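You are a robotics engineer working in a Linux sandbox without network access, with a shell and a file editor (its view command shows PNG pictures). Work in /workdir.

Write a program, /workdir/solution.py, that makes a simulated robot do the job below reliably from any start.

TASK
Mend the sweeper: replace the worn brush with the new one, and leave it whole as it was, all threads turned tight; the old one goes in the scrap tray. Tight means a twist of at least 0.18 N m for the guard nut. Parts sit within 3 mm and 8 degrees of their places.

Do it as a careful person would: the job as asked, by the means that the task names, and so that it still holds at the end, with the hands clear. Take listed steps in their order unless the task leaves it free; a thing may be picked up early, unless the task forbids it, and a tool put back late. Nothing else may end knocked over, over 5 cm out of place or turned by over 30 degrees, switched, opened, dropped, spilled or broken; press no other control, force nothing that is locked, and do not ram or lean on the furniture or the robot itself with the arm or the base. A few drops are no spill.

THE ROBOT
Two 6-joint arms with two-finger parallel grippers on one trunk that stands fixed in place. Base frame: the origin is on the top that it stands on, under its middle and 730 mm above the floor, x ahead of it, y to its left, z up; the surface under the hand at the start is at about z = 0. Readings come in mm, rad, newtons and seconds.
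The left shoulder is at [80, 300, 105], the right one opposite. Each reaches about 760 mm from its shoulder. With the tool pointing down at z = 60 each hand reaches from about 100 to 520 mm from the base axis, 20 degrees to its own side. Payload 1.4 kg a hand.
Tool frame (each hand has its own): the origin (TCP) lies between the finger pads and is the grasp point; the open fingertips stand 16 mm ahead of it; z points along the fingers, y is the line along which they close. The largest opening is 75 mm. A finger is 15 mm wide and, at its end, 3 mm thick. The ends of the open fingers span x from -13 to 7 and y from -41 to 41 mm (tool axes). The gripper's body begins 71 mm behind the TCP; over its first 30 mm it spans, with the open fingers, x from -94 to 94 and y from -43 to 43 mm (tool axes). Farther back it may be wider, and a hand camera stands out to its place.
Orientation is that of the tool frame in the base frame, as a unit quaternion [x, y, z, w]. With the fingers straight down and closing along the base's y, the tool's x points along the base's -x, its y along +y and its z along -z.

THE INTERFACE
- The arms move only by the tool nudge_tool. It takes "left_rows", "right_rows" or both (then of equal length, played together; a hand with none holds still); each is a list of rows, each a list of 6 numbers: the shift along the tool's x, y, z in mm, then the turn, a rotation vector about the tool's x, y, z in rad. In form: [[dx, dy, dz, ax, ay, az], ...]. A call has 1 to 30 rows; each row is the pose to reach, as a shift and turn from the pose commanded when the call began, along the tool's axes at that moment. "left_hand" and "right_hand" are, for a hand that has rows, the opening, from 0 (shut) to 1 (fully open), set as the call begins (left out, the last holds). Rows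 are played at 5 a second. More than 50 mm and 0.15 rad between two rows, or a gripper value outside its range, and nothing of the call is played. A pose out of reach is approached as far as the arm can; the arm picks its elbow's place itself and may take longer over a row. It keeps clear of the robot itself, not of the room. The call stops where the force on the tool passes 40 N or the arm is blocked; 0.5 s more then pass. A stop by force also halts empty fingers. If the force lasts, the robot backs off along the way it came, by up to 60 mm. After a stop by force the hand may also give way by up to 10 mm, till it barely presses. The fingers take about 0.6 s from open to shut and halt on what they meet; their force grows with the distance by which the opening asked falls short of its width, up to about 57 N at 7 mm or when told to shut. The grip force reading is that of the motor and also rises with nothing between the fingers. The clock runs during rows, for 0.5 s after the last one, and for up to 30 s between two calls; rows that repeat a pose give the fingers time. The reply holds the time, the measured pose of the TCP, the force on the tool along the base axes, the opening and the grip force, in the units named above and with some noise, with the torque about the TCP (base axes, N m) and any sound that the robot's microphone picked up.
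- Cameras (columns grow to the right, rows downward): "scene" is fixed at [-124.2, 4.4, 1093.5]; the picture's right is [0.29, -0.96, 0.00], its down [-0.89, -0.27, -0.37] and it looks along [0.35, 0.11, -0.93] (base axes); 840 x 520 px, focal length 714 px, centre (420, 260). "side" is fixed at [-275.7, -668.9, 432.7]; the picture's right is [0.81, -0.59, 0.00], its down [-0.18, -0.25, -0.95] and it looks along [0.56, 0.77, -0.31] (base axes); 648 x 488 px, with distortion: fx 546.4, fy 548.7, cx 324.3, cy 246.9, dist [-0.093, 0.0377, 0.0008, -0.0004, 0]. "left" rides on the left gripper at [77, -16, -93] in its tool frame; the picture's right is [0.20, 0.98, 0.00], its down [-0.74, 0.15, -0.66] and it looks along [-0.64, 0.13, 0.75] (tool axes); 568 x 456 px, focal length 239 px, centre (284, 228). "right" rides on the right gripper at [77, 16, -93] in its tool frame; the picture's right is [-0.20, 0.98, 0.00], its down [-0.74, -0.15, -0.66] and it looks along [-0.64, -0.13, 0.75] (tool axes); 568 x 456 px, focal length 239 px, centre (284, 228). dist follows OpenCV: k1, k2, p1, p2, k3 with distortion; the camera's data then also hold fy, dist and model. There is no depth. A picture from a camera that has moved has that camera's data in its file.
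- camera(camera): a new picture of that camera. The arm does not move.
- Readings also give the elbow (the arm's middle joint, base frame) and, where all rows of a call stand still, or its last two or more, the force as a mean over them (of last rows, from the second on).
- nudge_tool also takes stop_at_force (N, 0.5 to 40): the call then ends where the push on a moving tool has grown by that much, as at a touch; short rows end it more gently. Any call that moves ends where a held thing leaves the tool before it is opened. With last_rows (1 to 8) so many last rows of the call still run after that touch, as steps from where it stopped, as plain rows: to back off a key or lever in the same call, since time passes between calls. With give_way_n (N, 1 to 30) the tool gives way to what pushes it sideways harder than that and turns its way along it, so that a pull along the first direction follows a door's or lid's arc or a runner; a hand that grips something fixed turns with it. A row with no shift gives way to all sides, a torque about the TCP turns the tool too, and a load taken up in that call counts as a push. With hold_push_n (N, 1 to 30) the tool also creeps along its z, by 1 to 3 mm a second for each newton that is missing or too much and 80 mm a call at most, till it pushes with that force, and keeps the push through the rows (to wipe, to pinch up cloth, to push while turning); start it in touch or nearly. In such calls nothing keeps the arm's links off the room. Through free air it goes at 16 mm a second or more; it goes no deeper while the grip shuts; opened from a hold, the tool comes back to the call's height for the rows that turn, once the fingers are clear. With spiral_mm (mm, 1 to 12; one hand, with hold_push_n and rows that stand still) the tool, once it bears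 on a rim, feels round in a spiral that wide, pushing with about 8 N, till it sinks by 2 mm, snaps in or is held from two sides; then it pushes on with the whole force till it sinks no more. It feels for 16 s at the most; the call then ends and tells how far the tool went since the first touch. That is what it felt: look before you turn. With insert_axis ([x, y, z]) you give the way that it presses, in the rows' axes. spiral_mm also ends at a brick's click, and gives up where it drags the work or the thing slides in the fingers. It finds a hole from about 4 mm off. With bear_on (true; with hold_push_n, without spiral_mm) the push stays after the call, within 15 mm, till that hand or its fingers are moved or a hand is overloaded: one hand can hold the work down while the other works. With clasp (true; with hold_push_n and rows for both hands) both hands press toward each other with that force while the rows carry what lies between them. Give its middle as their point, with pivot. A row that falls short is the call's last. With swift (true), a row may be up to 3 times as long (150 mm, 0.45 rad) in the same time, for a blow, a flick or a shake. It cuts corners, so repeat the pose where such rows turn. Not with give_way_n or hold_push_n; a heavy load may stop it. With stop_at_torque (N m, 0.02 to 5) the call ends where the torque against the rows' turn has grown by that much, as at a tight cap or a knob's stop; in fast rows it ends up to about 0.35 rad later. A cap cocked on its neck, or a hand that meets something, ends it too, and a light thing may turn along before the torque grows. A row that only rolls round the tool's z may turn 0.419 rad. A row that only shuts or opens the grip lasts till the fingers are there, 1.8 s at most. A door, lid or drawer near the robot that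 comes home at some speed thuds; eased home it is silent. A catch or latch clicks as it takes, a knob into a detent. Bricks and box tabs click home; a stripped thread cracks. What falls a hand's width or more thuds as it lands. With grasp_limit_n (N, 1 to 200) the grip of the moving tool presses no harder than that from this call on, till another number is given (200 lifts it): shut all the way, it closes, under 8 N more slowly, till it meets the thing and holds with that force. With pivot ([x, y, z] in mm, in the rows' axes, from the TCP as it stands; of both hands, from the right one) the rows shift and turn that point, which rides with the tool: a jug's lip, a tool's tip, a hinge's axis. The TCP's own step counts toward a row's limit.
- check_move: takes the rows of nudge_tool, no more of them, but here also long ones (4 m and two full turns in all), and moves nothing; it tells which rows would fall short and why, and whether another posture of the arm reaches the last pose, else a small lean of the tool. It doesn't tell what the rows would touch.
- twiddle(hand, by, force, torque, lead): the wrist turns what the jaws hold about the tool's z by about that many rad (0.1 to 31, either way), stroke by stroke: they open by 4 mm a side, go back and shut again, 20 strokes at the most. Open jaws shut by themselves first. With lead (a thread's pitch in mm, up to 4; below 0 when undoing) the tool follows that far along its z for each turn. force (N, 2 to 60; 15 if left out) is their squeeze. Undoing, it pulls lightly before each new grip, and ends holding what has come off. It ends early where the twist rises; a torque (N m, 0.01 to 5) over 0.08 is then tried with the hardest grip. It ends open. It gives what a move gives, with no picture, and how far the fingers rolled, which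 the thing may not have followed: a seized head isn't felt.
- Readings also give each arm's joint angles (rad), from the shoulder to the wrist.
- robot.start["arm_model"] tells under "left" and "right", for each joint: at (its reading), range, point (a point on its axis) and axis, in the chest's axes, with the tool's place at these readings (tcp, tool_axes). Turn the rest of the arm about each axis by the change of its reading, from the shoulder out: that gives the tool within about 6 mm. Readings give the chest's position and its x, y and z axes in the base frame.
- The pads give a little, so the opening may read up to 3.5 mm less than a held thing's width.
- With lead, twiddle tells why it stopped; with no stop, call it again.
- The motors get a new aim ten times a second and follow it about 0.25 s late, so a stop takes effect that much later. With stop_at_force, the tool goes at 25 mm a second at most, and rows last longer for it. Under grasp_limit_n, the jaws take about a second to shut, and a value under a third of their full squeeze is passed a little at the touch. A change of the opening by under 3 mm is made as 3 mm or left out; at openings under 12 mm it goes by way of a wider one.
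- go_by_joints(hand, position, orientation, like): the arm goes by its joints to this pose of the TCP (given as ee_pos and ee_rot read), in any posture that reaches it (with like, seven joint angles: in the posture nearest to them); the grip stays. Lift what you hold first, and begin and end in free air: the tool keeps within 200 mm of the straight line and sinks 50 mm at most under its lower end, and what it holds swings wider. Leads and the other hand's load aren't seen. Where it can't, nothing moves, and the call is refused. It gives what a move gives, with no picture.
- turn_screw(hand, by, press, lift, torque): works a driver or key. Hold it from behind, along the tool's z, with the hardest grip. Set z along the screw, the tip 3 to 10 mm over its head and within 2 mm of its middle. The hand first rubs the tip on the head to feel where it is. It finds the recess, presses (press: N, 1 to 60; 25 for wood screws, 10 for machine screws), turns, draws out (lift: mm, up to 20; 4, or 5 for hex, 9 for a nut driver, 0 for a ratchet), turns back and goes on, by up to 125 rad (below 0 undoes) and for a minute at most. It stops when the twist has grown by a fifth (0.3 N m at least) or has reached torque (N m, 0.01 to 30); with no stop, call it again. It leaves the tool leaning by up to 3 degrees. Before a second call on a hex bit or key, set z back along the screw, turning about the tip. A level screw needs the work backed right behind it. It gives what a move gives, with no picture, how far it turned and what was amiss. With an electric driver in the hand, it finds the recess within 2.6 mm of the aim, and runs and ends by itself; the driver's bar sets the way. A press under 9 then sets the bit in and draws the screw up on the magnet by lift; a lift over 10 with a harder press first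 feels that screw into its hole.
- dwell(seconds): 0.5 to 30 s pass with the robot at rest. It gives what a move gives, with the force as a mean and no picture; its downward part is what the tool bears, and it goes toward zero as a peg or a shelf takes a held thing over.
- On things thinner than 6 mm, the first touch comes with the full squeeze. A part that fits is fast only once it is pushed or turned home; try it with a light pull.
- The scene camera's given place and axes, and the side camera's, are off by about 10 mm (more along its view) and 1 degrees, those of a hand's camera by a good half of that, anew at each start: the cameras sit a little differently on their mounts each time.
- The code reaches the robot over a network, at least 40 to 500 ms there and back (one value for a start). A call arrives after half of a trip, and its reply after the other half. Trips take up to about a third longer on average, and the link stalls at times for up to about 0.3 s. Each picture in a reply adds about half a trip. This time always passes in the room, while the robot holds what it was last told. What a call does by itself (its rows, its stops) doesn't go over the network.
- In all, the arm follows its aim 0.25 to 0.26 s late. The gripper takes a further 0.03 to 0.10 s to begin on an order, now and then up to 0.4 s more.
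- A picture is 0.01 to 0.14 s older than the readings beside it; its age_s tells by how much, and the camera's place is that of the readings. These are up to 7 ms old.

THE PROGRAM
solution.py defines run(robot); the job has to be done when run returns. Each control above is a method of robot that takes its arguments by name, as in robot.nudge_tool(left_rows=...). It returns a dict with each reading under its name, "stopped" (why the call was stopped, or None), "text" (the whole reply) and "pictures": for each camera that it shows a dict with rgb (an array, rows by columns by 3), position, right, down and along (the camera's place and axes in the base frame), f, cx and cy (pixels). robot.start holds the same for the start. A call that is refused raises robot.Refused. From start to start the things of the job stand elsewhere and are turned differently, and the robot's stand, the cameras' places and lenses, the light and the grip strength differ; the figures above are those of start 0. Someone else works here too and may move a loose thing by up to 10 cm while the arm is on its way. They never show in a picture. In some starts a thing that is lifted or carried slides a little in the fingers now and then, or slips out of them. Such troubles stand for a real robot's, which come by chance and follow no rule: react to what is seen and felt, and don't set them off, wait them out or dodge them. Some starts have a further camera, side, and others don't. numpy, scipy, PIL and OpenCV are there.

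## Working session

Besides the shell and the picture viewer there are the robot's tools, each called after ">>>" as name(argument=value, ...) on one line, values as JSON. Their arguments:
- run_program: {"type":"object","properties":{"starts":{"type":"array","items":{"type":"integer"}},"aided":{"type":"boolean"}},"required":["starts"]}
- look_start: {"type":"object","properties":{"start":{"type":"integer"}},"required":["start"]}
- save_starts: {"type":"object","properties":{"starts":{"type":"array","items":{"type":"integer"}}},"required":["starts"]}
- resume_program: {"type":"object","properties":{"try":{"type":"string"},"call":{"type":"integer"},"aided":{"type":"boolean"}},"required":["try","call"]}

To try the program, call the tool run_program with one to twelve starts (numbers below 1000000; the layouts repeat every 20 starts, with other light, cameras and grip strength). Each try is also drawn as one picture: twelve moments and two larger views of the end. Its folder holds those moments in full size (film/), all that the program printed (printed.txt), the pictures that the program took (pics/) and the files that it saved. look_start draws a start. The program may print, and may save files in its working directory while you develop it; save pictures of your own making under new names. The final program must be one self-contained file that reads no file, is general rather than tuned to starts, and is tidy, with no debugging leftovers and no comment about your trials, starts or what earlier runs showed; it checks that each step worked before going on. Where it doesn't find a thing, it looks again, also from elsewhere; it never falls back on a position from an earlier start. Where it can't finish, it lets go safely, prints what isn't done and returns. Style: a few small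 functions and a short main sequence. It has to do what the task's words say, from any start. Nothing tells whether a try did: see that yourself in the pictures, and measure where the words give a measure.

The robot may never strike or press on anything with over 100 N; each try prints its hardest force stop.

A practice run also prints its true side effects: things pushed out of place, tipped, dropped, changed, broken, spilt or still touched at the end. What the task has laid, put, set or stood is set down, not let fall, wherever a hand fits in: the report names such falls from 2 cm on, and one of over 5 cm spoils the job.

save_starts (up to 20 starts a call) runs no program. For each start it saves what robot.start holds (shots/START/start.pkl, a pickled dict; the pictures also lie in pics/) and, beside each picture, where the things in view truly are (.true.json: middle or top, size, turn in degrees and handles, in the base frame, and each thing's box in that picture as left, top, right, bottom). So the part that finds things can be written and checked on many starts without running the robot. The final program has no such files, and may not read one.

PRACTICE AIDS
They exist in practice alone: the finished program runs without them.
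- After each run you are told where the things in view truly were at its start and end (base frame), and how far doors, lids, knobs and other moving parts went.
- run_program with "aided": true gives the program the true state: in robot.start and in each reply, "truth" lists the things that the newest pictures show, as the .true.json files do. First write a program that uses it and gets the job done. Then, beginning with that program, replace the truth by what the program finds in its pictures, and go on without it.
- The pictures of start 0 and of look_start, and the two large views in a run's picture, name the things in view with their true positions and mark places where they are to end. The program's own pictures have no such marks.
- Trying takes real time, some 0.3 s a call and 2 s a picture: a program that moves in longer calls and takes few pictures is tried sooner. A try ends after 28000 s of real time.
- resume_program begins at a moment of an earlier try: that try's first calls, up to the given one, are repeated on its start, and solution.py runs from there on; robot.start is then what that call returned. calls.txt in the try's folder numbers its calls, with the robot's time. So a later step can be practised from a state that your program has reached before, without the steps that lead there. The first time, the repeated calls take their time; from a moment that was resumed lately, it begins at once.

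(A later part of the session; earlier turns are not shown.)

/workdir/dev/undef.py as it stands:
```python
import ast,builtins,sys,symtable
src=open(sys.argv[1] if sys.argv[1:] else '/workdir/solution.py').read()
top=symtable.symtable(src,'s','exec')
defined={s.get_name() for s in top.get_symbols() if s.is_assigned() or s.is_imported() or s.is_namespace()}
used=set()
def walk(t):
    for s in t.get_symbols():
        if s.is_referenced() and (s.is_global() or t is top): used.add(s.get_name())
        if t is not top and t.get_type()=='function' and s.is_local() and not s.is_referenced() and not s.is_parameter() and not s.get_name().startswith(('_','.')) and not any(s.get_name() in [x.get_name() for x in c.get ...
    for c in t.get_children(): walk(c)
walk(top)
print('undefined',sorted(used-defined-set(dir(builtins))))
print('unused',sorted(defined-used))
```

```bash
cd /workdir; C(){ sed -E 's/(left|right) joints allow.*//' | cut -c1-260; }; for s in 95 97 99; do grep -m1 -B12 -A3 'new brush slipped' runs/014_start$s/dbg.txt | C; grep "TRUE.*('brush'" runs/014_start$s/dbg.txt | grep -o "('brush', [^)]*)" | head -12 | tr '\n' ' '; echo; echo ====; done; grep -n "leaflet" runs/014_start80/dbg.txt | grep -o "^[0-9]*:\|('service[^)]*)" | paste - - | head
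```

```text
look 50 r 62 0.35 surprise [-4.3  1.1 -7.3] [ 1.9  0.5 -0.3] at [ -68.  -337.4   37.8]
held 91 0.78 [-0.   1.3 -1.7] [ 1.  -0.2  0.3]
  [254] {'stop_at_force': 14, 'right_rows': '10x[-15.51, -2.13, -38.39, -0.0, 0.01, 0.01]'} t=564.9 p=[328.8, -294.8, 78.0] F=[0.7, 0.6, -0.9] M=[0.02, -0.02, 0.03] w=32.3 g=57.7 
  TRUE [('brush', [329.0, -289.0, 59.0], -103.0, 10)]
  [255] {'right_rows': '5x[-25.48, -0.15, -63.2, -0.02, 0.01, 0.01]'} t=566.5 p=[327.7, -294.8, 147.4] F=[0.2, -1.1, -1.4] M=[-0.03, 0.0, 0.0] w=32.3 g=57.1 
  TRUE [('brush', [328.0, -289.0, 129.0], -104.0, 11)]
  [256] {'right_rows': '2x[-31.02, -17.34, 3.62, -0.01, 0.0, -0.02]'} t=567.4 p=[352.2, -268.8, 158.5] F=[-1.0, -0.7, -1.1] M=[0.02, -0.01, 0.02] w=32.3 g=57.3 
  TRUE [('brush', [353.0, -264.0, 140.0], -102.0, 10)]
  [257] {'right_hand': 0.62, 'right_rows': '2x[-33.26, -14.42, 6.79, -0.01, 0.0, -0.02]'} t=568.4 p=[374.3, -239.7, 165.9] F=[-1.1, 0.0, -0.8] M=[0.01, -0.01, -0.01] w=46.2 g=0.1 
  TRUE [('brush', [462.0, -294.0, 17.0], -101.0, 22), ('brush holder', [329.0, -288.0, 13.0], -13.0, 0)]
  [258] {'right_hand': 0.34, 'right_rows': '3x[0.0, -0.0, 0.0, 0.0, 0.0, -0.0]'} t=569.7 p=[374.5, -239.9, 166.0] F=[-1.0, -0.7, -0.5] M=[-0.01, -0.01, 0.01] w=25.2 g=0.1 
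  TRUE [('brush', [753.0, -348.0, 16.0], -90.0, 45)]
TROUBLE 258 the new brush slipped out (forced at [ 361. -247.  160.])
  [259] {'right_rows': '13x[28.94, 91.57, -25.51, 0.33, 0.04, 1.08]'} t=572.9 p=[278.1, -255.8, 178.4] F=[1.0, -0.9, 0.5] M=[-0.02, 0.05, 0.01] w=25.2 g=0.0 
  [260] {'camera': 'right'}
look 51 r 270 0.9 surprise [-1.2  1.9 -1.8] [ 0.3 -0.  -0.1] at [-121.2 -302.6  173.8]
('brush', [333.0, -289.0, 25.0], -103.0, 9) ('brush', [329.0, -289.0, 59.0], -103.0, 10) ('brush', [328.0, -289.0, 129.0], -104.0, 11) ('brush', [353.0, -264.0, 140.0], -102.0, 10) ('brush', [462.0, -294.0, 17.0], -101.0, 22) ('brush', [753.0, -348.0, 16.0], -90.0, 45) 
====
pick new brush 32.5 58.3 [ 0.2  0.1 -0.8] [-0.2  0.2  0. ]
  [238] {'camera': 'right'}
look 46 r 0 0.0 surprise [-0.  0.  0.] [-0.  0.  0.] at [-165.9 -296.3   37.2]
held 95 0.83 [ 0.1 -0.  -0.6] [ 0.4 -0.2 -0.1]
  [239] {'stop_at_force': 14, 'right_rows': '10x[-9.9, -1.04, -38.43, -0.0, 0.0, 0.0]'} t=568.5 p=[232.1, -357.6, 75.3] F=[-0.5, 0.2, -0.7] M=[0.01, 0.01, 0.0] w=32.5 g=58.5 
  TRUE [('brush', [234.0, -350.0, 61.0], -122.0, 9)]
  [240] {'right_rows': '5x[-17.24, 0.33, -65.92, -0.01, 0.01, 0.0]'} t=570.2 p=[230.7, -356.5, 143.7] F=[0.3, -0.5, -2.0] M=[-0.03, -0.03, 0.03] w=32.5 g=58.7 
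  TRUE [('brush', [233.0, -350.0, 129.0], -123.0, 10)]
  [241] {'right_hand': 0.62, 'right_rows': '2x[-28.44, -17.88, -2.04, -0.01, 0.0, -0.06]'} t=571.3 p=[260.6, -343.7, 154.4] F=[-0.2, 0.7, -0.8] M=[-0.02, -0.01, -0.03] w=46.5 g=0.1 
  TRUE [('brush', [293.0, -383.0, 17.0], -120.0, 106), ('brush holder', [241.0, -354.0, 13.0], -31.0, 0)]
  [242] {'right_hand': 0.34, 'right_rows': '3x[0.0, 0.0, 0.0, -0.0, 0.0, -0.0]'} t=572.8 p=[260.6, -343.8, 155.1] F=[-1.1, 0.1, 0.6] M=[0.01, -0.01, -0.01] w=25.5 g=0.1 
  TRUE [('brush', [620.0, -572.0, 17.0], -120.0, 64)]
TROUBLE 242 the new brush slipped out (forced at [ 263. -344.  153.])
  [243] {'right_rows': '14x[11.17, 67.6, -22.58, 0.31, -0.03, 1.21]'} t=576.4 p=[196.4, -324.6, 175.8] F=[0.4, -0.3, 0.2] M=[0.0, -0.05, 0.01] w=25.5 g=0.0 
  TRUE [('brush', [698.0, -614.0, 17.0], -124.0, 124)]
  [244] {'camera': 'right'}
('brush', [237.0, -351.0, 25.0], -122.0, 9) ('brush', [234.0, -350.0, 61.0], -122.0, 9) ('brush', [233.0, -350.0, 129.0], -123.0, 10) ('brush', [293.0, -383.0, 17.0], -120.0, 106) ('brush', [620.0, -572.0, 17.0], -120.0, 64) ('brush', [698.0, -614.0, 17.0], -124.0, 124) 
====
look 47 r 0 0.0 surprise [0. 0. 0.] [ 0. -0. -0.] at [-176.  -327.6   39.6]
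held 87 0.74 [-0.   0.7 -1.4] [ 0.  -0.3 -0.5]
  [240] {'stop_at_force': 14, 'right_rows': '10x[-10.63, 1.22, -38.92, 0.0, -0.01, -0.0]'} t=600.2 p=[226.1, -385.1, 73.1] F=[-0.5, -0.6, -2.0] M=[0.01, -0.02, 0.05] w=32.4 g=49.3 
  TRUE [('brush', [227.0, -388.0, 60.0], -55.0, 9)]
grip new brush [(np.float64(1.01), 'r', '[-0.  -5.5 10.4] [-119.3  119.3   15.7]')]
grip new brush [(np.float64(1.01), 'r', '[-0.  -5.5 10.4] [-119.3  119.3   15.7]')]
grip new brush [(np.float64(1.01), 'r', '[-0.  -5.5 10.4] [-119.3  119.3   15.7]')]
  [241] {'right_rows': '3x[-11.24, 1.2, -38.52, 0.0, 0.0, -0.0]'} t=607.5 p=[227.7, -385.0, 114.1] F=[0.5, 0.4, -1.1] M=[0.01, -0.03, 0.04] w=32.4 g=49.9 
  TRUE [('brush', [229.0, -389.0, 101.0], -55.0, 9)]
  [242] {'right_hand': 0.62, 'right_rows': '2x[-4.36, -0.75, -25.85, 0.0, 0.0, -0.0]'} t=608.8 p=[226.6, -385.3, 141.3] F=[0.0, 1.0, -0.3] M=[0.0, -0.01, -0.01] w=46.3 g=0.0 
  TRUE [('brush', [230.0, -389.0, 25.0], -55.0, 11)]
  [243] {'right_hand': 0.34, 'right_rows': '3x[-0.0, 0.0, 0.0, 0.0, -0.0, 0.0]'} t=610.4 p=[226.6, -385.0, 141.3] F=[-1.3, -0.5, -0.4] M=[-0.01, 0.01, -0.01] w=25.4 g=0.1 
TROUBLE 243 the new brush slipped out (forced at [ 239. -390.  143.])
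  [244] {'right_rows': '6x[44.76, -28.5, -38.41, -0.12, 0.0, -0.44]'} t=612.4 p=[174.8, -358.0, 168.4] F=[-1.1, -0.5, -0.6] M=[-0.03, 0.02, -0.02] w=25.4 g=0.0 
  [245] {'camera': 'right'}
look 48 r 22 0.76 surprise [-2.   3.1 -0.7] [ 0.  -0.5 -0.3] at [-230.2 -298.6  170.3]
('brush', [229.0, -389.0, 25.0], -55.0, 9) ('brush', [227.0, -388.0, 60.0], -55.0, 9) ('brush', [229.0, -389.0, 101.0], -55.0, 9) ('brush', [230.0, -389.0, 25.0], -55.0, 11) ('brush', [228.0, -388.0, 61.0], -55.0, 12) ('brush', [228.0, -386.0, 128.0], -54.0, 12) ('brush', [384.0, -388.0, 131.0], -106.0, 12) ('brush', [384.0, -388.0, 30.0], -106.0, 12) ('brush', [383.0, -386.0, 27.0], -106.0, 12) ('brush', [384.0, -386.0, 17.0], -106.0, 12) ('brush', [381.0, -385.0, 47.0], -106.0, 12) ('brush', [382.0, -386.0, 127.0], -106.0, 12) 
====
2:	('service leaflet', [502.0, 459.0, 133.0], -86.0, 0)
814:	('service leaflet', [521.0, 471.0, 133.0], -84.0, 0)
816:	('service leaflet', [549.0, 480.0, 133.0], -86.0, 0)
```

```bash
cd /workdir; ls; wc -l src/*.py; ls runs | tail -30; cat dev/final.sh dev/mk.sh
```

```text
dev
pics
runs
shots
solution.py
src
src_v1
src_v2
src_v3
start0
   53 src/10_geom.py
  214 src/20_fit.py
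   80 src/30_shapes.py
  191 src/40_arm.py
  238 src/50_bench.py
  330 src/60_moves.py
  117 src/70_nuts.py
   98 src/80_job.py
 1321 total
012_start46
012_start47
012_start49
012_start50
012_start52
012_start59
013_start60
013_start61
013_start62
013_start63
013_start64
013_start66
013_start68
013_start69
013_start70
013_start73
013_start76
013_start78
014_start80
014_start81
014_start82
014_start83
014_start84
014_start86
014_start88
014_start92
014_start93
014_start95
014_start97
014_start99
#!/bin/bash
cd /workdir; cat src/[0-8]*.py | grep -v '#D$' > solution.py; python3 dev/undef.py; python3 -c "import ast;ast.parse(open('solution.py').read())"; wc solution.py
#!/bin/bash
cd /workdir; cat src/[0-8]*.py "$@" dev/hook.py > solution.py; python3 -m pyflakes solution.py 2>/dev/null | grep -v redefinition; python3 -c "import ast;ast.parse(open('solution.py').read())"
```

```bash
cd /workdir; cat src/10_geom.py src/20_fit.py src/30_shapes.py
```

```text
from itertools import product

import cv2
import numpy as np
from scipy.ndimage import map_coordinates
from scipy.spatial.transform import Rotation

inv, norm = np.linalg.inv, np.linalg.norm
X, Y, Z = np.eye(3)


# ---------------------------------------------------------------- poses (4 x 4 matrices, mm)

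def pose(position=(0, 0, 0), turn=(0, 0, 0)):
    T = np.eye(4)
    T[:3, :3] = cv2.Rodrigues(np.array(turn, float))[0]
    T[:3, 3] = position
    return T


def frame(position, axes):
    return pose(position, Rotation.from_matrix(axes).as_rotvec())


def turn_of(T):
    return Rotation.from_matrix(T[:3, :3]).as_rotvec()


def yaw_of(T):
    return np.arctan2(-T[0, 1], T[1, 1])


def upright(T):
    return pose(T[:3, 3], yaw_of(T) * Z)


def place(T, points):
    return np.asarray(points, float) @ T[:3, :3].T + T[:3, 3]


def above(T, height):
    return pose(height * Z) @ T


def apart(A, B):
    """The distance between two poses as seen from above."""
    return norm((A - B)[:2, 3])


def unit(v):
    return v / np.maximum(norm(v, axis=-1, keepdims=True), 1e-9)


# ---------------------------------------------------------------- outlines and their fit to a picture
# An outline is an array of rows: point (3), tangent (3), colour channel, sign.  With sign +1 the
# channel is higher to the left of the tangent, as the camera sees it.  ANY takes every change of colour.

GREY, WARM, GREEN, RED, ANY = range(5)
CHANNELS = np.float32([[0.33, 0.33, 0.33], [0.7, 0, -0.7], [-0.7, 1, -0.3], [0.7, -0.7, 0], [0.33, 0.33, 0.33]])


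def stroke(a, b, channel, sign=1, gap=3.0, trim=1.5):
    a, b = np.array(a, float), np.array(b, float)
    length = norm(b - a)
    n = max(2, int(length / gap))
    along = np.linspace(min(trim, length / 3), length - min(trim, length / 3), n)[:, None]
    tangent = (b - a) / length
    return np.hstack([a + along * tangent, np.tile([*tangent, channel, sign], (n, 1))])


def corners(x, y, z, half_x, half_y):
    return np.array([[x + i * half_x, y + j * half_y, z] for i, j in ((1, -1), (1, 1), (-1, 1), (-1, -1))], float)


def loop(points, channel, sign=1, gap=3.0):
    return np.vstack([stroke(a, b, channel, sign, gap) for a, b in zip(points, np.roll(points, -1, 0))])


def ring(centre, radius, channel, sign, n):
    a = (np.arange(n) + 0.5) * 2 * np.pi / n
    c, s, o = np.cos(a), np.sin(a), np.zeros(n)
    return np.c_[centre + radius * np.c_[c, s, o], -s, c, o, o + channel, o + sign]


def cylinder(eye, radius, low, high, channel, sign, lid=False):
    """The outline of what shows of a cylinder's side, about z; with lid, together with its top."""
    bearing, half = np.arctan2(eye[1], eye[0]), np.arccos(min(radius / norm(eye[:2]), 1))
    rows = []
    for end, z in ((-1, low), (1, high)):
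        foot = radius * np.array([np.cos(bearing + end * half), np.sin(bearing + end * half), 0])
        behind = lid and end > 0
        rim = ring(z * Z, radius, channel, sign * (1 if behind else -end), 48)
        rows += [stroke(foot + low * Z, foot + high * Z, channel, sign * end),
                 rim[(rim[:, :2] @ eye[:2] > radius ** 2) != behind]]
    return np.vstack(rows)


def moved(T, outline):
    return np.c_[place(T, outline[:, :3]), outline[:, 3:6] @ T[:3, :3].T, outline[:, 6:]]


class View:
    """One picture; `eye` is the camera's pose, `hidden` marks the pixels that the hand covers."""

    def __init__(self, picture):
        self.rgb = picture["rgb"]
        self.f, self.centre = picture["f"], np.array([picture["cx"], picture["cy"]])
        self.eye = frame(picture["position"], np.c_[picture["right"], picture["down"], picture["along"]])
        self.smooth = cv2.GaussianBlur(self.rgb.astype(np.float32), (0, 0), 0.6)
        self.hidden, self.white = np.zeros(self.rgb.shape[:2], np.uint8), np.ones(3)

    def pixels(self, in_camera):
        return in_camera[..., :2] / np.maximum(in_camera[..., 2:], 1.0) * self.f + self.centre

    def project(self, points):
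        return self.pixels(place(inv(self.eye), points))

    def cover(self, hulls):
        mask = np.zeros_like(self.hidden)
        for hull in hulls:
            if place(inv(self.eye), hull)[:, 2].max() > 20:
                at = np.clip(self.project(hull), -3000, 3000).round().astype(np.int32)
                cv2.fillConvexPoly(mask, cv2.convexHull(at), 1)
        return cv2.dilate(mask, np.ones((7, 7), np.uint8))

    def shows(self, pixels):
        h, w = self.hidden.shape
        u, v = np.clip(pixels[..., 0], 0, w - 1).astype(int), np.clip(pixels[..., 1], 0, h - 1).astype(int)
        return (u > 2) & (u < w - 3) & (v > 2) & (v < h - 3) & (self.hidden[v, u] == 0)

    def colours(self, pixels):
        at = [pixels[..., 1] - 0.5, pixels[..., 0] - 0.5]
        return np.stack([map_coordinates(self.smooth[..., c], at, order=1, mode="nearest") for c in range(3)], -1)

    def sample(self, points):
        """The colours at these points, and which of them show."""
        pixels = self.project(points)
        return self.colours(pixels) + 4, self.shows(pixels) & (place(inv(self.eye), points)[..., 2] > 20)

    def tinted(self, tint, points):
        colours, seen = self.sample(points)
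        levels = colours / self.white / np.percentile(self.smooth[..., 1], 85)
        return tint(*np.moveaxis(levels, -1, 0)) & seen, seen

    def trace(self, outline):
        """Pixels and uphill normals of an outline that is given in the camera's frame."""
        at = self.pixels(outline[:, :3])
        tangent = unit(self.pixels(outline[:, :3] + 0.1 * outline[:, 3:6]) - at)
        return at, tangent[:, ::-1] * [1, -1] * outline[:, 7:]

    def edges(self, at, normal, channel, reach):
        """The steepest rise along each normal: its offset in pixels and its contrast."""
        steps = np.arange(-reach - 1.5, reach + 1.6, 0.5)
        side = normal[:, None, None, ::-1] * [1, -1] * np.array([-1, 0, 1])[:, None]
        profile = self.colours(at[:, None, None] + steps[:, None, None] * normal[:, None, None] + side).mean(2)
        change, steps, channel = profile[:, 4:] - profile[:, :-4], steps[2:-2], channel.astype(int)[:, None]
        rise = np.where(channel == ANY, 0.4 * norm(change, axis=2), (change * CHANNELS[channel]).sum(2))
        rows, i = np.arange(len(at)), np.argmax(rise * (1 - 0.4 * (steps / (reach + 0.5)) ** 2), 1)
        i = np.clip(i, 1, len(steps) - 2)
        a, b, c = rise[rows, i - 1], rise[rows, i], rise[rows, i + 1]
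        offset = steps[i] + 0.5 * np.clip(0.5 * (a - c) / np.minimum(a - 2 * b + c, -1e-6), -1, 1)
        return offset, b / (self.colours(at).mean(1) + 20)


class Fit:
    """Fits the pose of a shape near a guess.  `shape(eye)` gives its outline as seen from that point of
    its own frame; `slack` is the guess's uncertainty along and about the shape's axes."""

    def __init__(self, view, shape, guess, slack, reaches=(6, 4, 2.5, 2), shift=None):
        self.view, self.shape, self.guess, self.slack = view, shape, guess, np.array(slack, float)
        self.x = np.zeros(6)
        for reach in reaches:
            self.refine(reach, shift)
            shift = None
        self.pose = self.pose_at(self.x)

    def pose_at(self, x):
        return self.guess @ pose(x[:3] * self.slack[:3], x[3:] * self.slack[3:])

    def refine(self, reach, shift):
        view, to_camera = self.view, inv(self.view.eye)
        T = to_camera @ self.pose_at(self.x)
        outline = self.shape(inv(T)[:3, 3])
        at, normal = view.trace(moved(T, outline))
        if shift is not None:
            at = shift(at)
        seen = view.shows(at) & (place(T, outline[:, :3])[:, 2] > 20)
        outline, at, normal = outline[seen], at[seen], normal[seen]
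        offset, contrast = view.edges(at, normal, outline[:, 6], reach)
        target, trust = at + offset[:, None] * normal, np.clip((contrast - 0.02) / 0.08, 0, 1)

        def misses(x):
            return ((view.pixels(place(to_camera @ self.pose_at(x), outline[:, :3])) - target) * normal).sum(1)

        for spread in reach * np.array([3 if shift else 0.6, 0.6, 0.3, 0.2]):
            miss = misses(self.x)
            slope = np.array([(misses(self.x + 1e-3 * e) - miss) / 1e-3 for e in np.eye(6)])
            weight = trust / (1 + (miss / spread) ** 2) ** 2 / max(0.6, spread) ** 2
            self.firmness = slope * weight @ slope.T + np.eye(6)
            self.x = self.x - np.linalg.solve(self.firmness, slope * weight @ miss + self.x)
        self.outline, self.miss = outline, misses(self.x)
        self.hits = (abs(self.miss) < 1.0) & (trust > 0.3)
        self.count, self.share = int(self.hits.sum()), self.hits.sum() / max(len(outline), 1)
        self.score = self.count * self.share ** 2


def likely_shifts(view, outline, radius, keep):
    """Shifts, turns and zooms of the picture that lay the outline on edges, the best first."""
    at, normal = view.trace(moved(inv(view.eye), outline))
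    near = np.all(abs(at - view.centre) < view.centre + radius, 1)
    at, normal, channel = at[near][::2], normal[near][::2], outline[near, 6][::2].astype(int)
    if len(at) < 8:
        return []
    soft = np.moveaxis(cv2.GaussianBlur(view.smooth, (0, 0), 1.8) @ CHANNELS.T, 2, 0)
    dv, du = np.array(np.gradient(soft, axis=(1, 2))) / (soft[GREY] + 20) * (view.hidden == 0)
    scale = 0.015 + np.hypot(du, dv)
    pad = ((0, 0), (3 * radius + 40,) * 2, (3 * radius + 40,) * 2)
    du, dv = np.pad(du / scale, pad), np.pad(dv / scale, pad)
    middle, found = at.mean(0), []
    for angle in (-0.07, -0.035, 0, 0.035, 0.07):
        for zoom in (0.94, 0.97, 1, 1.03, 1.06):
            M = zoom * pose(turn=angle * Z)[:2, :2]
            score = 0
            for (u, v), n, c in zip(((at - middle) @ M + middle).astype(int) + pad[1][0], normal, channel):
                window = c, slice(v - radius, v + radius + 1, 2), slice(u - radius, u + radius + 1, 2)
                score = score + np.maximum(n[0] * du[window] + n[1] * dv[window], -1 if c == ANY else 0) ** 2
            v, u = np.unravel_index(np.argmax(score), score.shape)
            found.append((score[v, u], M, middle + 2 * np.array([u, v]) - radius))
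    found.sort(key=lambda f: -f[0])
    return [lambda p, M=M, to=to: (p - middle) @ M + to for _, M, to in found[:keep]]


def search(view, shape, guess, slack, radius=40):
    """A fit from a rough guess."""
    outline = moved(guess, shape(place(inv(guess), view.eye[:3, 3])))
    shifts = [None] + likely_shifts(view, outline, radius, 4)
    return max((Fit(view, shape, guess, slack, (7, 6, 4, 2.5, 2), s) for s in shifts), key=lambda f: f.count)


def grid(half_x, half_y, step):
    x, y = (np.arange(-int(half / step), int(half / step) + 1) * step for half in (half_x, half_y))
    return np.stack(np.meshgrid(x, y, [0]), -1)[:, :, 0]


def mean_under(field, footprint):
    return cv2.filter2D(np.float32(field), -1, np.float32(footprint / footprint.sum()), borderType=cv2.BORDER_CONSTANT)


def spot(view, tint, half, around, radius):
    """Level poses near a point at which a footprint covers pixels of that tint, the best first."""
    step, is_round = float(np.clip(half[0] / 7, 1.5, 6)), half[0] == half[1]
    points, cells = around + grid(*[radius + half[1]] * 2, step), grid(*[norm(half[:2]) + 4 * step] * 2, step)
    tinted, seen = view.tinted(tint, points)
    yaws, scores = [0] if is_round else np.radians(np.arange(-88, 90, 4)), []
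    for yaw in yaws:
        local = abs(place(pose(turn=-yaw * Z), cells))
        beyond = norm(local, axis=-1) - half[0] if is_round else (local - half)[..., :2].max(-1)
        border = (beyond > step) & (beyond < 4 * step)
        scores.append(mean_under(tinted - 0.25 * seen, beyond < 0) - 0.5 * mean_under(tinted, border))
    best, found = np.max(scores, 0) * (norm(points - around, axis=-1) < radius), []
    while best.max() > 0.12 and len(found) < (8 if is_round else 3):
        i = np.unravel_index(np.argmax(best), best.shape)
        found.append(pose(points[i], yaws[np.argmax([score[i] for score in scores])] * Z))
        best[norm(points - points[i], axis=-1) < max(half[1], 20)] = 0
    return found


# ---------------------------------------------------------------- shapes
# The sweeper's frame lies on the table under its middle, y along the brush and the label at -x.
# A part has its frame in its centre, with y along its length.

DECK, DECK_RADIUS, STUD, CASTER = 72.0, 162.0, 97.0, (128, 0, 72)
FIXTURES = [(CASTER, (14, 14, 20))] + [
    ((x, s * y, DECK), half) for s in (1, -1) for x, y, half in ((-32, 142, (30, 11, 25)), (0, STUD, (3, 3, 18)))]
FINGER = np.array([[-53.2, 2.3, -36.9], [-7.95, -0.45, 13.3], [3.55, 0.35, 16.0], [4.6, 2.65, 15.5],
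                   [4.75, 7.5, -11.9], [4.65, 24.8, -52.9]])
FINGER_ROOT = np.array([[5, 30, -62], [5, 32, -80], [-60, 32, -80], [-60, 0, -80], [5, 0, -80]])
DECK_MARKS = np.vstack(
    [loop(corners(-100, 0, DECK, 25.2, 45.3), GREY), loop(corners(76.1, 0, DECK, 28.4, 55.6), GREY, -1, 5)]
    + [loop(corners(131.1, s * 42, DECK, 9.6, 9.5), WARM) for s in (1, -1)]
    + [loop(corners(x, s * y, DECK, 4, 8), GREY, -1) for x, y in ((76.2, 128.2), (122.2, 85.1)) for s in (1, -1)]
    + [ring([-100.2, s * 110.3, DECK + 1], 3.9, GREY, 1, 8) for s in (1, -1)])
LABEL = grid(20, 40, 5) + [-100, 0, DECK]
WELL = loop(corners(0, 0, DECK, 29.7, 71.2), GREY, -1)
DECK_RIM = ring([0, 0, DECK - 0.3], DECK_RADIUS + 0.1, GREY, -1, 160)


def deck(eye):
    far_side = ((eye[:2] - DECK_RIM[:, :2]) * DECK_RIM[:, :2]).sum(1) < -10 * DECK_RADIUS
    return np.vstack([DECK_MARKS, DECK_RIM[far_side]])


def slab(eye, half, channel):
    top = corners(0, 0, half[2], *half[:2])
    sides = [(a, b, 2 * half[2] * Z * ((eye - a) @ np.cross(b - a, Z) > 0)) for a, b in zip(top, np.roll(top, -1, 0))]
    return np.vstack([stroke(a - drop, b - drop, channel) for a, b, drop in sides])


def guard_outline(eye):
    return np.vstack([slab(eye, (29, 110, 4.5), WARM), loop(corners(0, 0, 4.5, 17.8, 71.2), WARM, -1)])


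def tray_outline(eye):
    return slab(eye, (55, 115, 15), RED)


def nut_outline(eye):
    return np.vstack([cylinder(eye, 12.6, -5.6, 5.7, GREY, -1, lid=True), ring(6 * Z, 3, GREY, -1, 16)])


def brush_outline(channel, sign=1):
    def outline(eye):
        lying = pose(turn=-np.pi / 2 * X)
        eye = place(inv(lying), eye)
        rows, end, toward = [cylinder(eye, 16, -69, 69, channel, sign)], np.sign(eye[2]), unit(eye[:2])
        if abs(eye[2]) > 76:
            rim, pin = ring(68.3 * end * Z, 14.9, channel, sign * end, 48), ring(68.3 * end * Z, 4.8, channel, -sign * end, 20)
            behind = rim[:, :2] @ toward
            rows += [rim[(behind < 0) & (behind > -13.5)], pin[pin[:, :2] @ toward > 0]]
        return moved(lying, np.vstack(rows))
    return outline


def finger_points(points, width, side):
    return (points + [0, width / 2, 0]) * [1, side, 1]


def fingers(width):
    rows = []
    for side in (-1, 1):
        p = finger_points(FINGER, width, side)
        rows += [stroke(a, b, GREY, side, gap=2.0, trim=1.0) for a, b in zip(p, p[1:])]
    return np.vstack(rows)


def box(half):
    return np.vstack([corners(0, 0, z, *half[:2]) for z in (-half[2], half[2])])


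def hand_hulls(width):
    hulls = [box((42, 70, 15)) + [-18, 0, -86]]
    for side in (-1, 1):
        p = finger_points(np.vstack([FINGER, FINGER_ROOT]), width, side)
        hulls += [p[:5], p[[0, 1, *range(4, len(p))]]]
    return hulls
```

```bash
cd /workdir; cat src/40_arm.py src/50_bench.py
```

```text
# ---------------------------------------------------------------- an arm

DOWN = np.diag([-1.0, 1.0, -1.0, 1.0])
ERROR_SPREAD = np.r_[np.radians([1.2, 1.4, 1.4, 1.4, 1.2, 2.5]), 12, 12, 1.5, np.radians(1.5)]
ERROR_DRIFT = np.r_[np.radians([0.25, 0.15, 0.2, 0.2, 0.2, 0.2]), 0.4, 0.4, 0.3, np.radians(0.05)]
MOUNT_SLACK = [5, 5, 8, 0.006, 0.006, 0.008]
WIGGLE = np.outer([1, -0.85, 0.7, -0.6, 0.5, -0.4, 0.3, -0.2, 0.1, 0], np.radians([0.9, 0.9, 1.1, 1.45, 1.8, 1.8]))


class Trouble(Exception):
    """A step didn't work."""


def hand_pose(point, yaw, lean=0.0):
    """Fingers down at that point; lean tips them towards the yaw's direction."""
    return pose(point, yaw * Z) @ pose(turn=-lean * Y) @ DOWN


def step_between(A, B):
    D = inv(A) @ B
    return np.r_[D[:3, 3], turn_of(D)]


class Arm:
    """Goals are true poses.  `error` holds the joints' offsets and the arm's misplacement (x, y, z, yaw),
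    learnt from the hand camera's pictures of the sweeper; `aim` is the pose last commanded."""

    def __init__(self, robot, name):
        self.robot, self.name, self.side = robot, name, 1 if name == "left" else -1
        model, chest = robot.start["arm_model"][name], np.array(robot.start["chest position"])
        self.real = [i for i, axis in enumerate(model["axis"]) if norm(axis) > 0.5]
        self.rest, self.limits, self.axes, self.pivots = (
            np.array(model[key], float)[self.real] for key in ("at", "range", "axis", "point"))
        self.axes, self.pivots = unit(self.axes), self.pivots + chest
        self.rest_pose = frame(model["tcp"] + chest, np.array(model["tool_axes"]).T)
        self.error, self.doubt = np.zeros(10), np.diag(ERROR_SPREAD ** 2)
        self.load, self.held, self.sag = None, None, np.zeros(3)
        self.take(robot.start)
        self.aim = self.reading
        self.mount = self.given_mount = inv(self.reading) @ View(robot.start["pictures"][name]).eye
        self.mount_fits, self.white = [], np.ones(3)

    def take(self, reply):
        get = lambda key: np.array(reply[f"{self.name}_{key}"], float)
        self.reading = pose(get("ee_pos"), Rotation.from_quat(get("ee_rot")).as_rotvec())
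        self.joints, self.width = get("joint angles")[self.real], float(get("width"))
        self.twist, self.squeeze = get("ft_torque")[2], float(get("gripper_force"))
        self.force = get("ft_force")  #D

    def chain(self, joints):
        T, axes, pivots = np.eye(4), [], []
        for axis, pivot, angle in zip(self.axes, self.pivots, joints - self.rest):
            axes.append(T[:3, :3] @ axis)
            pivots.append(place(T, pivot))
            link = pose(turn=axis * angle)
            link[:3, 3] = pivot - link[:3, :3] @ pivot
            T = T @ link
        T = T @ self.rest_pose
        return T, np.hstack([np.cross(axes, T[:3, 3] - pivots), axes]).T

    def stand(self, error=None):
        error = self.error if error is None else error
        return pose(error[6:9], error[9] * Z)

    def true_pose(self, error=None):
        error = self.error if error is None else error
        return self.stand(error) @ self.chain(self.joints + error[:6])[0] @ inv(self.chain(self.joints)[0]) @ self.reading

    def solve(self, goal):
        """Joint readings for a goal, and how far (rad) they are from any limit."""
        goal = inv(self.stand()) @ goal
        joints, way = self.rest.copy(), goal[:3, 3] - self.pivots[0]
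        joints[0] += np.arctan2(way[1], way[0]) * self.axes[0, 2]
        across = inv(self.chain(joints)[0])[:3, :3] @ goal[:3, :3]
        roll = np.arctan2(across[1, 0] - across[0, 1], across[0, 0] + across[1, 1])
        joints[5] += roll * np.sign(self.axes[5] @ self.rest_pose[:3, 2])
        for _ in range(25):
            T, slope = self.chain(joints)
            miss = np.r_[goal[:3, 3] - T[:3, 3], cv2.Rodrigues(goal[:3, :3] @ T[:3, :3].T)[0].ravel()]
            if norm(miss[:3]) + 200 * norm(miss[3:]) < 0.02:
                joints = joints - self.error[:6]
                joints[5] = (joints[5] + np.pi) % (2 * np.pi) - np.pi
                room = np.minimum(joints - self.limits[:, 0], self.limits[:, 1] - joints)
                return joints, min(room.min(), 0.5 * room[2] - 0.1)
            step = np.linalg.solve(slope, miss)
            joints = joints + step * min(1, 0.4 / abs(step).max())
        return joints, -1.0

    def room(self, *goals):
        return min(self.solve(goal)[1] for goal in goals)

    def joints_for(self, goal):
        joints, room = self.solve(goal)
        if room < -0.02:
            raise Trouble(f"the {self.name} arm can't reach {goal[:3, 3].round()}")
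        return joints

    def play(self, aims, opening=None, **options):
        """Plays the aims, in short enough rows; tells whether a stop that was asked for ended them."""
        path, longest = [], 2.9 if options.get("swift") else 0.97
        for A, B in zip([self.aim, *aims], aims):
            step = step_between(A, B)
            n = int(max(norm(step[:3]) / 50, norm(step[3:]) / 0.15) / longest) + 1
            path += [A @ pose(*np.split(step * (i + 1) / n, 2)) for i in range(n)]
        if opening is not None:
            options[f"{self.name}_hand"] = float(np.clip(opening / 75, 0, 1))
        for i in range(0, len(path), 30):
            options[f"{self.name}_rows"] = [step_between(self.aim, aim).tolist() for aim in path[i:i + 30]]
            reply = self.robot.nudge_tool(**options)
            self.take(reply)
            fell_short = "out of reach" in reply["text"]
            self.aim = self.reading if reply["stopped"] or fell_short else path[i:i + 30][-1]
            if self.load and (self.width < self.load.width - 4.5 or "left the tool" in str(reply["stopped"])):
                raise self.unload().lost("slipped out")
            if fell_short:
                raise Trouble(f"the {self.name} arm came to the end of its reach")
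            if reply["stopped"] and not {"stop_at_force", "stop_at_torque"} & set(options):
                raise Trouble(f"the {self.name} arm {reply['stopped']}")
            if reply["stopped"]:
                return True
        return False

    def unload(self):
        part, self.load, self.sag = self.load, None, np.zeros(3)
        part.pose = upright(self.true_pose() @ self.held)
        return part

    def aim_for(self, joints):
        return pose(self.sag) @ self.chain(joints)[0]

    def follow(self, goals, opening=None, **options):
        return self.play([self.aim_for(self.joints_for(goal)) for goal in goals], opening, **options)

    def go(self, goal, opening=None, pace=20.0, shake=0.0, wiggle=0.0, **options):
        """Goes by the joints at that pace (mm a row).  A shake on the way and a fading wiggle at the end
        free them of their friction."""
        joints, here = self.joints_for(goal), pose(-self.sag) @ self.aim
        end = self.chain(joints)[0]
        start = self.joints + np.linalg.solve(self.chain(self.joints)[1], np.r_[
            here[:3, 3] - self.reading[:3, 3], turn_of(here @ inv(self.reading))])
        n = int(max(norm(end[:3, 3] - here[:3, 3]), abs(joints - start).max() * 220) / pace) + 1
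        aims = [self.aim_for(start + (joints - start) * i / n + shake * WIGGLE[0] * (-1) ** (n + 1 - i)) for i in range(1, n + 1)]
        for aim, level in zip(aims, np.linspace(here[2, 3], end[2, 3], n + 1)[1:] * (not shake)):
            aim[2, 3] = max(aim[2, 3], level)
        if wiggle:
            aims += [self.aim_for(joints + wiggle * row) for row in WIGGLE]
        return self.play(aims, opening, **options)

    def settle(self, goal):
        """Comes to rest at a goal in free air, and notes how far the arm hangs off its aim there."""
        self.go(goal, pace=8, wiggle=1.0)
        dbg('  settle', (self.aim - self.reading)[:3, 3].round(1), self.sag.round(1))  #D
        self.sag = self.sag + 0.6 * (np.clip((self.aim - self.reading)[:3, 3], -8, 8) - self.sag)

    def grip(self, opening):
        self.play([self.aim] * 4, opening)

    def shot(self):
        return self.robot.camera(camera=self.name)["pictures"][self.name]

    def situate(self, view):
        view.tool, view.white = self.true_pose(), self.white
        view.eye = view.tool @ self.mount
        view.hidden = view.cover([place(view.tool, hull) for hull in hand_hulls(self.width)])
        return view

    def calibrate_camera(self, picture):
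        """Finds the camera's true place on the hand from the outline of the fingers."""
        view, outline = View(picture), moved(inv(self.given_mount), fingers(self.width))
        fit = search(view, lambda eye: outline, view.eye, MOUNT_SLACK, 30)
        dbg('mount', self.name, fit.count, round(fit.share, 2), (fit.x * MOUNT_SLACK)[:3].round(1))  #D
        if fit.share > 0.6:
            self.mount_fits.append(fit)
            fits = self.mount_fits
            x = np.linalg.solve(sum(f.firmness for f in fits), sum(f.firmness @ f.x for f in fits)) * MOUNT_SLACK
            self.mount = self.given_mount @ inv(pose(x[:3], x[3:]))

    def learn(self, fit):
        """Updates the arm's error from a fit of a thing that is known to stand at the fit's guess."""
        def seen_at(error):
            return step_between(fit.guess, fit.view.tool @ inv(self.true_pose(error)) @ fit.guess) / fit.slack

        here = seen_at(self.error)
        slope = np.array([(seen_at(self.error + 1e-3 * spread * e) - here) / (1e-3 * spread)
                          for spread, e in zip(ERROR_SPREAD, np.eye(10))]).T
        doubt = self.doubt + np.diag(ERROR_DRIFT ** 2)
        gain = doubt @ slope.T @ inv(slope @ doubt @ slope.T + 4 * inv(fit.firmness))
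        self.error = self.error + gain @ (fit.x - here)
        self.doubt = doubt - gain @ slope @ doubt


# ---------------------------------------------------------------- the things, and where they are

SLIDES = [(y, tilt) for y in (-12, -6, 0, 6, 12) for tilt in (-0.12, 0, 0.12)]
FLIP, UPRIGHT = pose(turn=np.pi * Z), np.cos(np.radians(8))


def orange(r, g, b):
    return (r > 1.4 * g) & (g > 1.35 * b)


def red(r, g, b):
    return (r > 1.6 * g) & (g < 1.35 * b)


def green(r, g, b):
    return (g > 1.2 * r) & (g > 1.12 * b)


def brown(r, g, b):
    return (r > 1.1 * b) & (r < 1.4 * g) & (r > g) & (g > 0.17) & (g < 0.65)


def black(r, g, b):
    return 150 * g < 0.8 * cv2.medianBlur(np.uint8(np.minimum(150 * g, 255)), 41)


class Part:
    """A thing to be handled.  `home` is its place in the sweeper's frame and `berth` where it waits there;
    `turns` leave it looking the same, and `tilts` are ways in which it may lie askew.  It is gripped at one of
    `alongs` from its middle, with the fingertips at the height `tip`; the fingers then read `width`, and they
    come and go at `opening`.  `decoys` are places where it was sought in vain, `snags` where the fingers caught."""

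    home, berth, turns, tilts, alongs = None, None, [pose()], [], [0]

    def __init__(self, name):
        self.name, self.pose, self.origin, self.sure = name, None, None, False
        self.fast, self.leans, self.decoys, self.snags = False, False, [], []
        self.is_round, self.rolls = self.half[0] == self.half[1], self.half[0] == self.half[2]

    def lost(self, why):
        self.sure = False
        return Trouble(f"the {self.name} {why}")

    def hull(self):
        return place(self.pose, box(self.half))

    def ways(self, T):
        """The poses that the hand can take for T."""
        return [T @ turn for turn in self.turns]

    def grip(self, lean, along=0.0):
        """The hand in the part's frame."""
        T = hand_pose((0, 0, 0), np.pi / 2, lean)
        lowest = place(T, FINGER[1:3] * [1, 0, 1])[:, 2].min()
        return pose(np.array([0, along, self.tip]) - [*place(T, [-3, 0, 10])[:2], lowest]) @ T


class Tray(Part):
    half, tint, outline = (55, 115, 15), staticmethod(red), staticmethod(tray_outline)


class Guard(Part):
    half, tint, outline = (29, 110, 4.5), staticmethod(orange), staticmethod(guard_outline)
    home, berth, tilts, alongs = (0, 0, DECK + 4.5), (-66, 0, DECK + 4.5), [0.3 * Y, -0.3 * Y], [0, 80, -80]
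    tip, width, opening = -3, 56.5, 75


class Nut(Part):
    """`height` is how far up its stud it has been turned."""

    half, tint, outline = (13, 13, 6), staticmethod(black), staticmethod(nut_outline)
    tilts = [0.5 * pose(turn=angle * Z)[:3, 0] for angle in np.radians(np.arange(0, 360, 60))]
    tip, width, opening = -3.5, 24.4, 44

    def __init__(self, arm):
        super().__init__(f"{arm.name} nut")
        self.home, self.berth = (0, arm.side * STUD, DECK + 15), (-127, arm.side * 60, DECK + 6)
        self.height, self.fast = 0.0, True

    def ways(self, T):
        """Level, and with the fingers across its lean if it has one."""
        if T[2, 2] > UPRIGHT:
            yaws = yaw_of(T) + np.radians(np.arange(0, 360, 15))
        else:
            yaws = np.arctan2(T[0, 2], -T[1, 2]) + np.radians([0, 15, -15, 180, 195, 165])
        return [pose(T[:3, 3], yaw * Z) for yaw in yaws]


class Brush(Part):
    half, home, tilts, alongs = (17, 70, 17), (0, 0, DECK - 5.3), [0.25 * X, -0.25 * X], [0, -20, 50, -50]
    tip, width, opening = -6, 32.2, 44

    def __init__(self, name, tint, channel, flips):
        super().__init__(name)
        self.tint, self.outline = tint, brush_outline(channel)
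        self.turns = [flip @ pose(turn=roll * Y) for flip in flips for roll in np.radians([0, 8, -8, 16, -16, 26, -26])]


class Bench:
    """The arms and the things.  All poses are in a frame that stays with the sweeper if that slides."""

    def __init__(self, robot):
        self.robot = robot
        self.arms = self.left, self.right = Arm(robot, "left"), Arm(robot, "right")
        self.guard, self.tray, self.nuts = Guard("guard"), Tray("scrap tray"), {arm: Nut(arm) for arm in self.arms}
        self.worn = Brush("worn brush", brown, ANY, [pose(), FLIP])
        self.new = Brush("new brush", green, GREEN, [pose()])
        self.parts = [self.guard, *self.nuts.values(), self.worn, self.new]
        self.sweeper, self.sure, self.busy = None, False, self.left

    def on_sweeper(self, point):
        return self.sweeper @ pose(point)

    def over_deck(self, T):
        return apart(T, self.sweeper) < DECK_RADIUS

    def holder(self, part):
        return next((arm for arm in self.arms if arm.load is part), None)

    def closed(self):
        guard = self.guard
        return guard.pose is None or guard.sure and not self.holder(guard) and apart(guard.pose, self.sweeper) < 4

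    def outline(self, eye):
        if not self.closed():
            return np.vstack([deck(eye), WELL])
        T = pose(self.guard.home) if self.guard.pose is None else inv(self.sweeper) @ self.guard.pose
        return np.vstack([deck(eye), moved(T, guard_outline(place(inv(T), eye)))])

    def spot_sweeper(self, view):
        """Searches a picture for the sweeper, and tells whether it is there; what lies on it goes along."""
        guesses = [] if self.sweeper is None else [self.sweeper]
        if self.closed():
            guards = spot(view, orange, self.guard.half, np.array([360, 0, DECK + 9]), 300)
            guesses += [above(guess, -DECK - 9) for guess in guards]
        fits = [search(view, self.outline, guess, [40, 40, 15, 0.05, 0.05, 0.1], 80 if guess is self.sweeper else 24)
                for guess in guesses]
        fit = max(fits, key=lambda f: f.count, default=None)
        dbg('spot_sweeper', fit and (fit.count, round(fit.share, 2), pv(fit.pose)))  #D
        if not fit or fit.share < 0.45 or fit.count < 100:
            return False
        new = pose(place(fit.pose, DECK * Z) * [1, 1, 0], yaw_of(fit.pose) * Z)
        for part in self.parts:
            if part.pose is not None and self.over_deck(part.pose):
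                part.pose = new @ inv(self.sweeper) @ part.pose
        self.sweeper = new
        return True

    def look(self, arm):
        """A picture from the hand, which also tells where the hand truly is and how its load sits."""
        view = arm.situate(View(arm.shot()))
        if arm.load:
            arm.load.pose = view.tool @ arm.held
        in_the_way = [part for part in self.parts if part.sure and not (part is self.guard and self.closed())]
        view.hidden |= view.cover([part.hull() for part in in_the_way])
        fit = Fit(view, self.outline, self.sweeper, [6, 6, 6, 0.03, 0.03, 0.03], (9, 6, 4, 2.5, 2))
        must_show = len(fit.outline) > 100 and self.over_deck(view.tool)
        if must_show and fit.share < 0.75:
            fit = max(fit, search(view, self.outline, self.sweeper, [15, 15, 15, 0.08, 0.08, 0.08]), key=lambda f: f.count)
        _m = self.sweeper @ inv(fit.pose) @ view.tool; _p = view.tool  #D
        keep(view, arm.name, S=self.sweeper, parts={p.name: p.pose for p in self.parts + [self.tray]}, held=arm.held if arm.load else None, load=arm.load and arm.load.name, closed=self.closed(), width=arm.width)  #D
        dbg('look', len(_LOG) - 1, arm.name[0], fit.count, round(fit.share, 2), 'surprise', (_m[:3, 3] - _p[:3, 3]).round(1), np.degrees(turn_of(_m @ inv(_p))).round(1), 'at', place(inv(self.sweeper), view.tool[:3, 3]).round(1))  #D
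        if fit.count > 70 and fit.share > 0.55:
            arm.learn(fit)
            colours, seen = view.sample(place(fit.pose, LABEL))
            if self.closed() and seen.mean() > 0.7:
                arm.white = np.median(colours[seen] / colours[seen][:, 1:2], 0)
        elif must_show:
            self.sure = False
            raise Trouble("the sweeper wasn't where it had been")
        arm.situate(view)
        _LOG[-1].update(eye=view.eye.copy(), tool=view.tool, hidden=np.packbits(view.hidden))  #D
        if arm.load:
            self.check_load(arm, view)
        return view

    def check_load(self, arm, view):
        part, guess = arm.load, view.tool @ arm.held
        still = Fit(view, part.outline, guess, [0.3, 0.3, 0.2, 0.004, 1e-4, 0.004], (3, 2))
        starts = [guess] + [guess @ pose(y * Y, tilt * X) for y, tilt in SLIDES if still.share < 0.65 and not part.is_round]
        slid = max((Fit(view, part.outline, T, [1, 5, 3, 0.06, 1e-4, 0.02], (10, 7, 5, 3, 2)) for T in starts), key=lambda f: f.count)
        dbg('  load', part.name, still.count, round(still.share, 2), (still.x * still.slack)[:3].round(1), '|', slid.count, pv(inv(guess) @ slid.pose), 'at', pv(inv(self.sweeper) @ upright(guess)))  #D
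        if slid.share > 0.55 and slid.count > (1.25 if part.is_round else 1.08) * still.count:
            arm.held = inv(view.tool) @ slid.pose
            dbg('  SLID')  #D
        part.pose = view.tool @ arm.held
        view.hidden |= view.cover([part.hull()])

    def at_rest(self, part, T):
        """The pose made level and set on what bears the part, if it is nearly so."""
        if part is self.tray:
            return above(upright(T), part.half[2] - T[2, 3])
        levels = np.array([part.home[2], DECK + part.half[2], DECK + 9 + part.half[2]]) - T[2, 3]
        if self.over_deck(T) and abs(T[2, int(part.rolls):2]).max() < 0.07 and abs(levels).min() < 3:
            return above(upright(T), min(levels, key=abs))
        return T

    def refit(self, view, part, guess):
        """The best fit of the part near a guess; on the deck it is first tried at the guess's height and tilt."""
        guess, spin = self.at_rest(part, guess), 1e-4 if part.is_round else 0.08
        firm, loose = [8, 8, 0.5, 0.003, 1e-4, spin], [8, 8, 6, 0.08, 1e-4 if part.rolls else 0.08, spin]
        if part is self.tray:
            loose = [8, 8, 1.5, 0.01, 0.01, spin]
        fit = Fit(view, part.outline, guess, firm if self.over_deck(guess) else loose, (9, 6, 4, 2.5, 2))
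        for tilt in [0 * X, *part.tilts]:
            if fit.share < (0.85 if part.is_round else 0.72) and (fit.share > 0.35 or not tilt.any()):
                other = search(view, part.outline, upright(guess) @ pose(turn=tilt), loose, 24)
                fit = other if other.score > 1.1 * fit.score else fit
        dbg('  refit', part.name, self.convinces(fit, part), fit.count, round(fit.share, 2), pv(inv(guess) @ fit.pose), 'at', pv(inv(self.sweeper) @ fit.pose))  #D
        return fit

    def convinces(self, fit, part):
        """Whether a fit is good enough; it has to be better where the part was sought in vain before."""
        share = fit.share - 0.1 * sum(apart(fit.pose, decoy) < 25 for decoy in part.decoys)
        if part.is_round:
            look_alikes = [nut.pose for nut in self.nuts.values() if nut is not part] + [self.on_sweeper(CASTER)]
            return share > 0.6 and fit.count > 25 and all(apart(fit.pose, other) > 23 for other in look_alikes)
        tinted, seen = fit.view.tinted(part.tint, place(fit.pose, grid(6, 60, 6)))
        return fit.count > 40 and (share > 0.45 and tinted.sum() > 0.3 * seen.sum() if part.rolls else share > 0.6)

    def locate(self, view, part):
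        """Updates the part's pose from a picture; tells whether it was found."""
        fits = [] if part.pose is None else [self.refit(view, part, part.pose)]
        if not (part.sure and fits[0].share > 0.6 and self.convinces(fits[0], part)):
            guesses = spot(view, part.tint, part.half, view.tool[:3, 3] * [1, 1, 0] + part.half[2] * Z, 270)
            guesses = [guess for guess in guesses if not self.over_deck(guess)]
            if part.home:
                guesses += [self.on_sweeper(part.home)]
                guesses += spot(view, part.tint, part.half, self.sweeper[:3, 3] + (DECK + part.half[2]) * Z, DECK_RADIUS)
            fits += [self.refit(view, part, guess) for guess in guesses]
        fits = [fit for fit in fits if self.convinces(fit, part)]
        part.sure = bool(fits)
        if fits:
            part.pose = max(fits, key=lambda f: f.score).pose
        dbg('  locate', part.name, part.sure and pv(inv(self.sweeper) @ part.pose))  #D
        return part.sure
```

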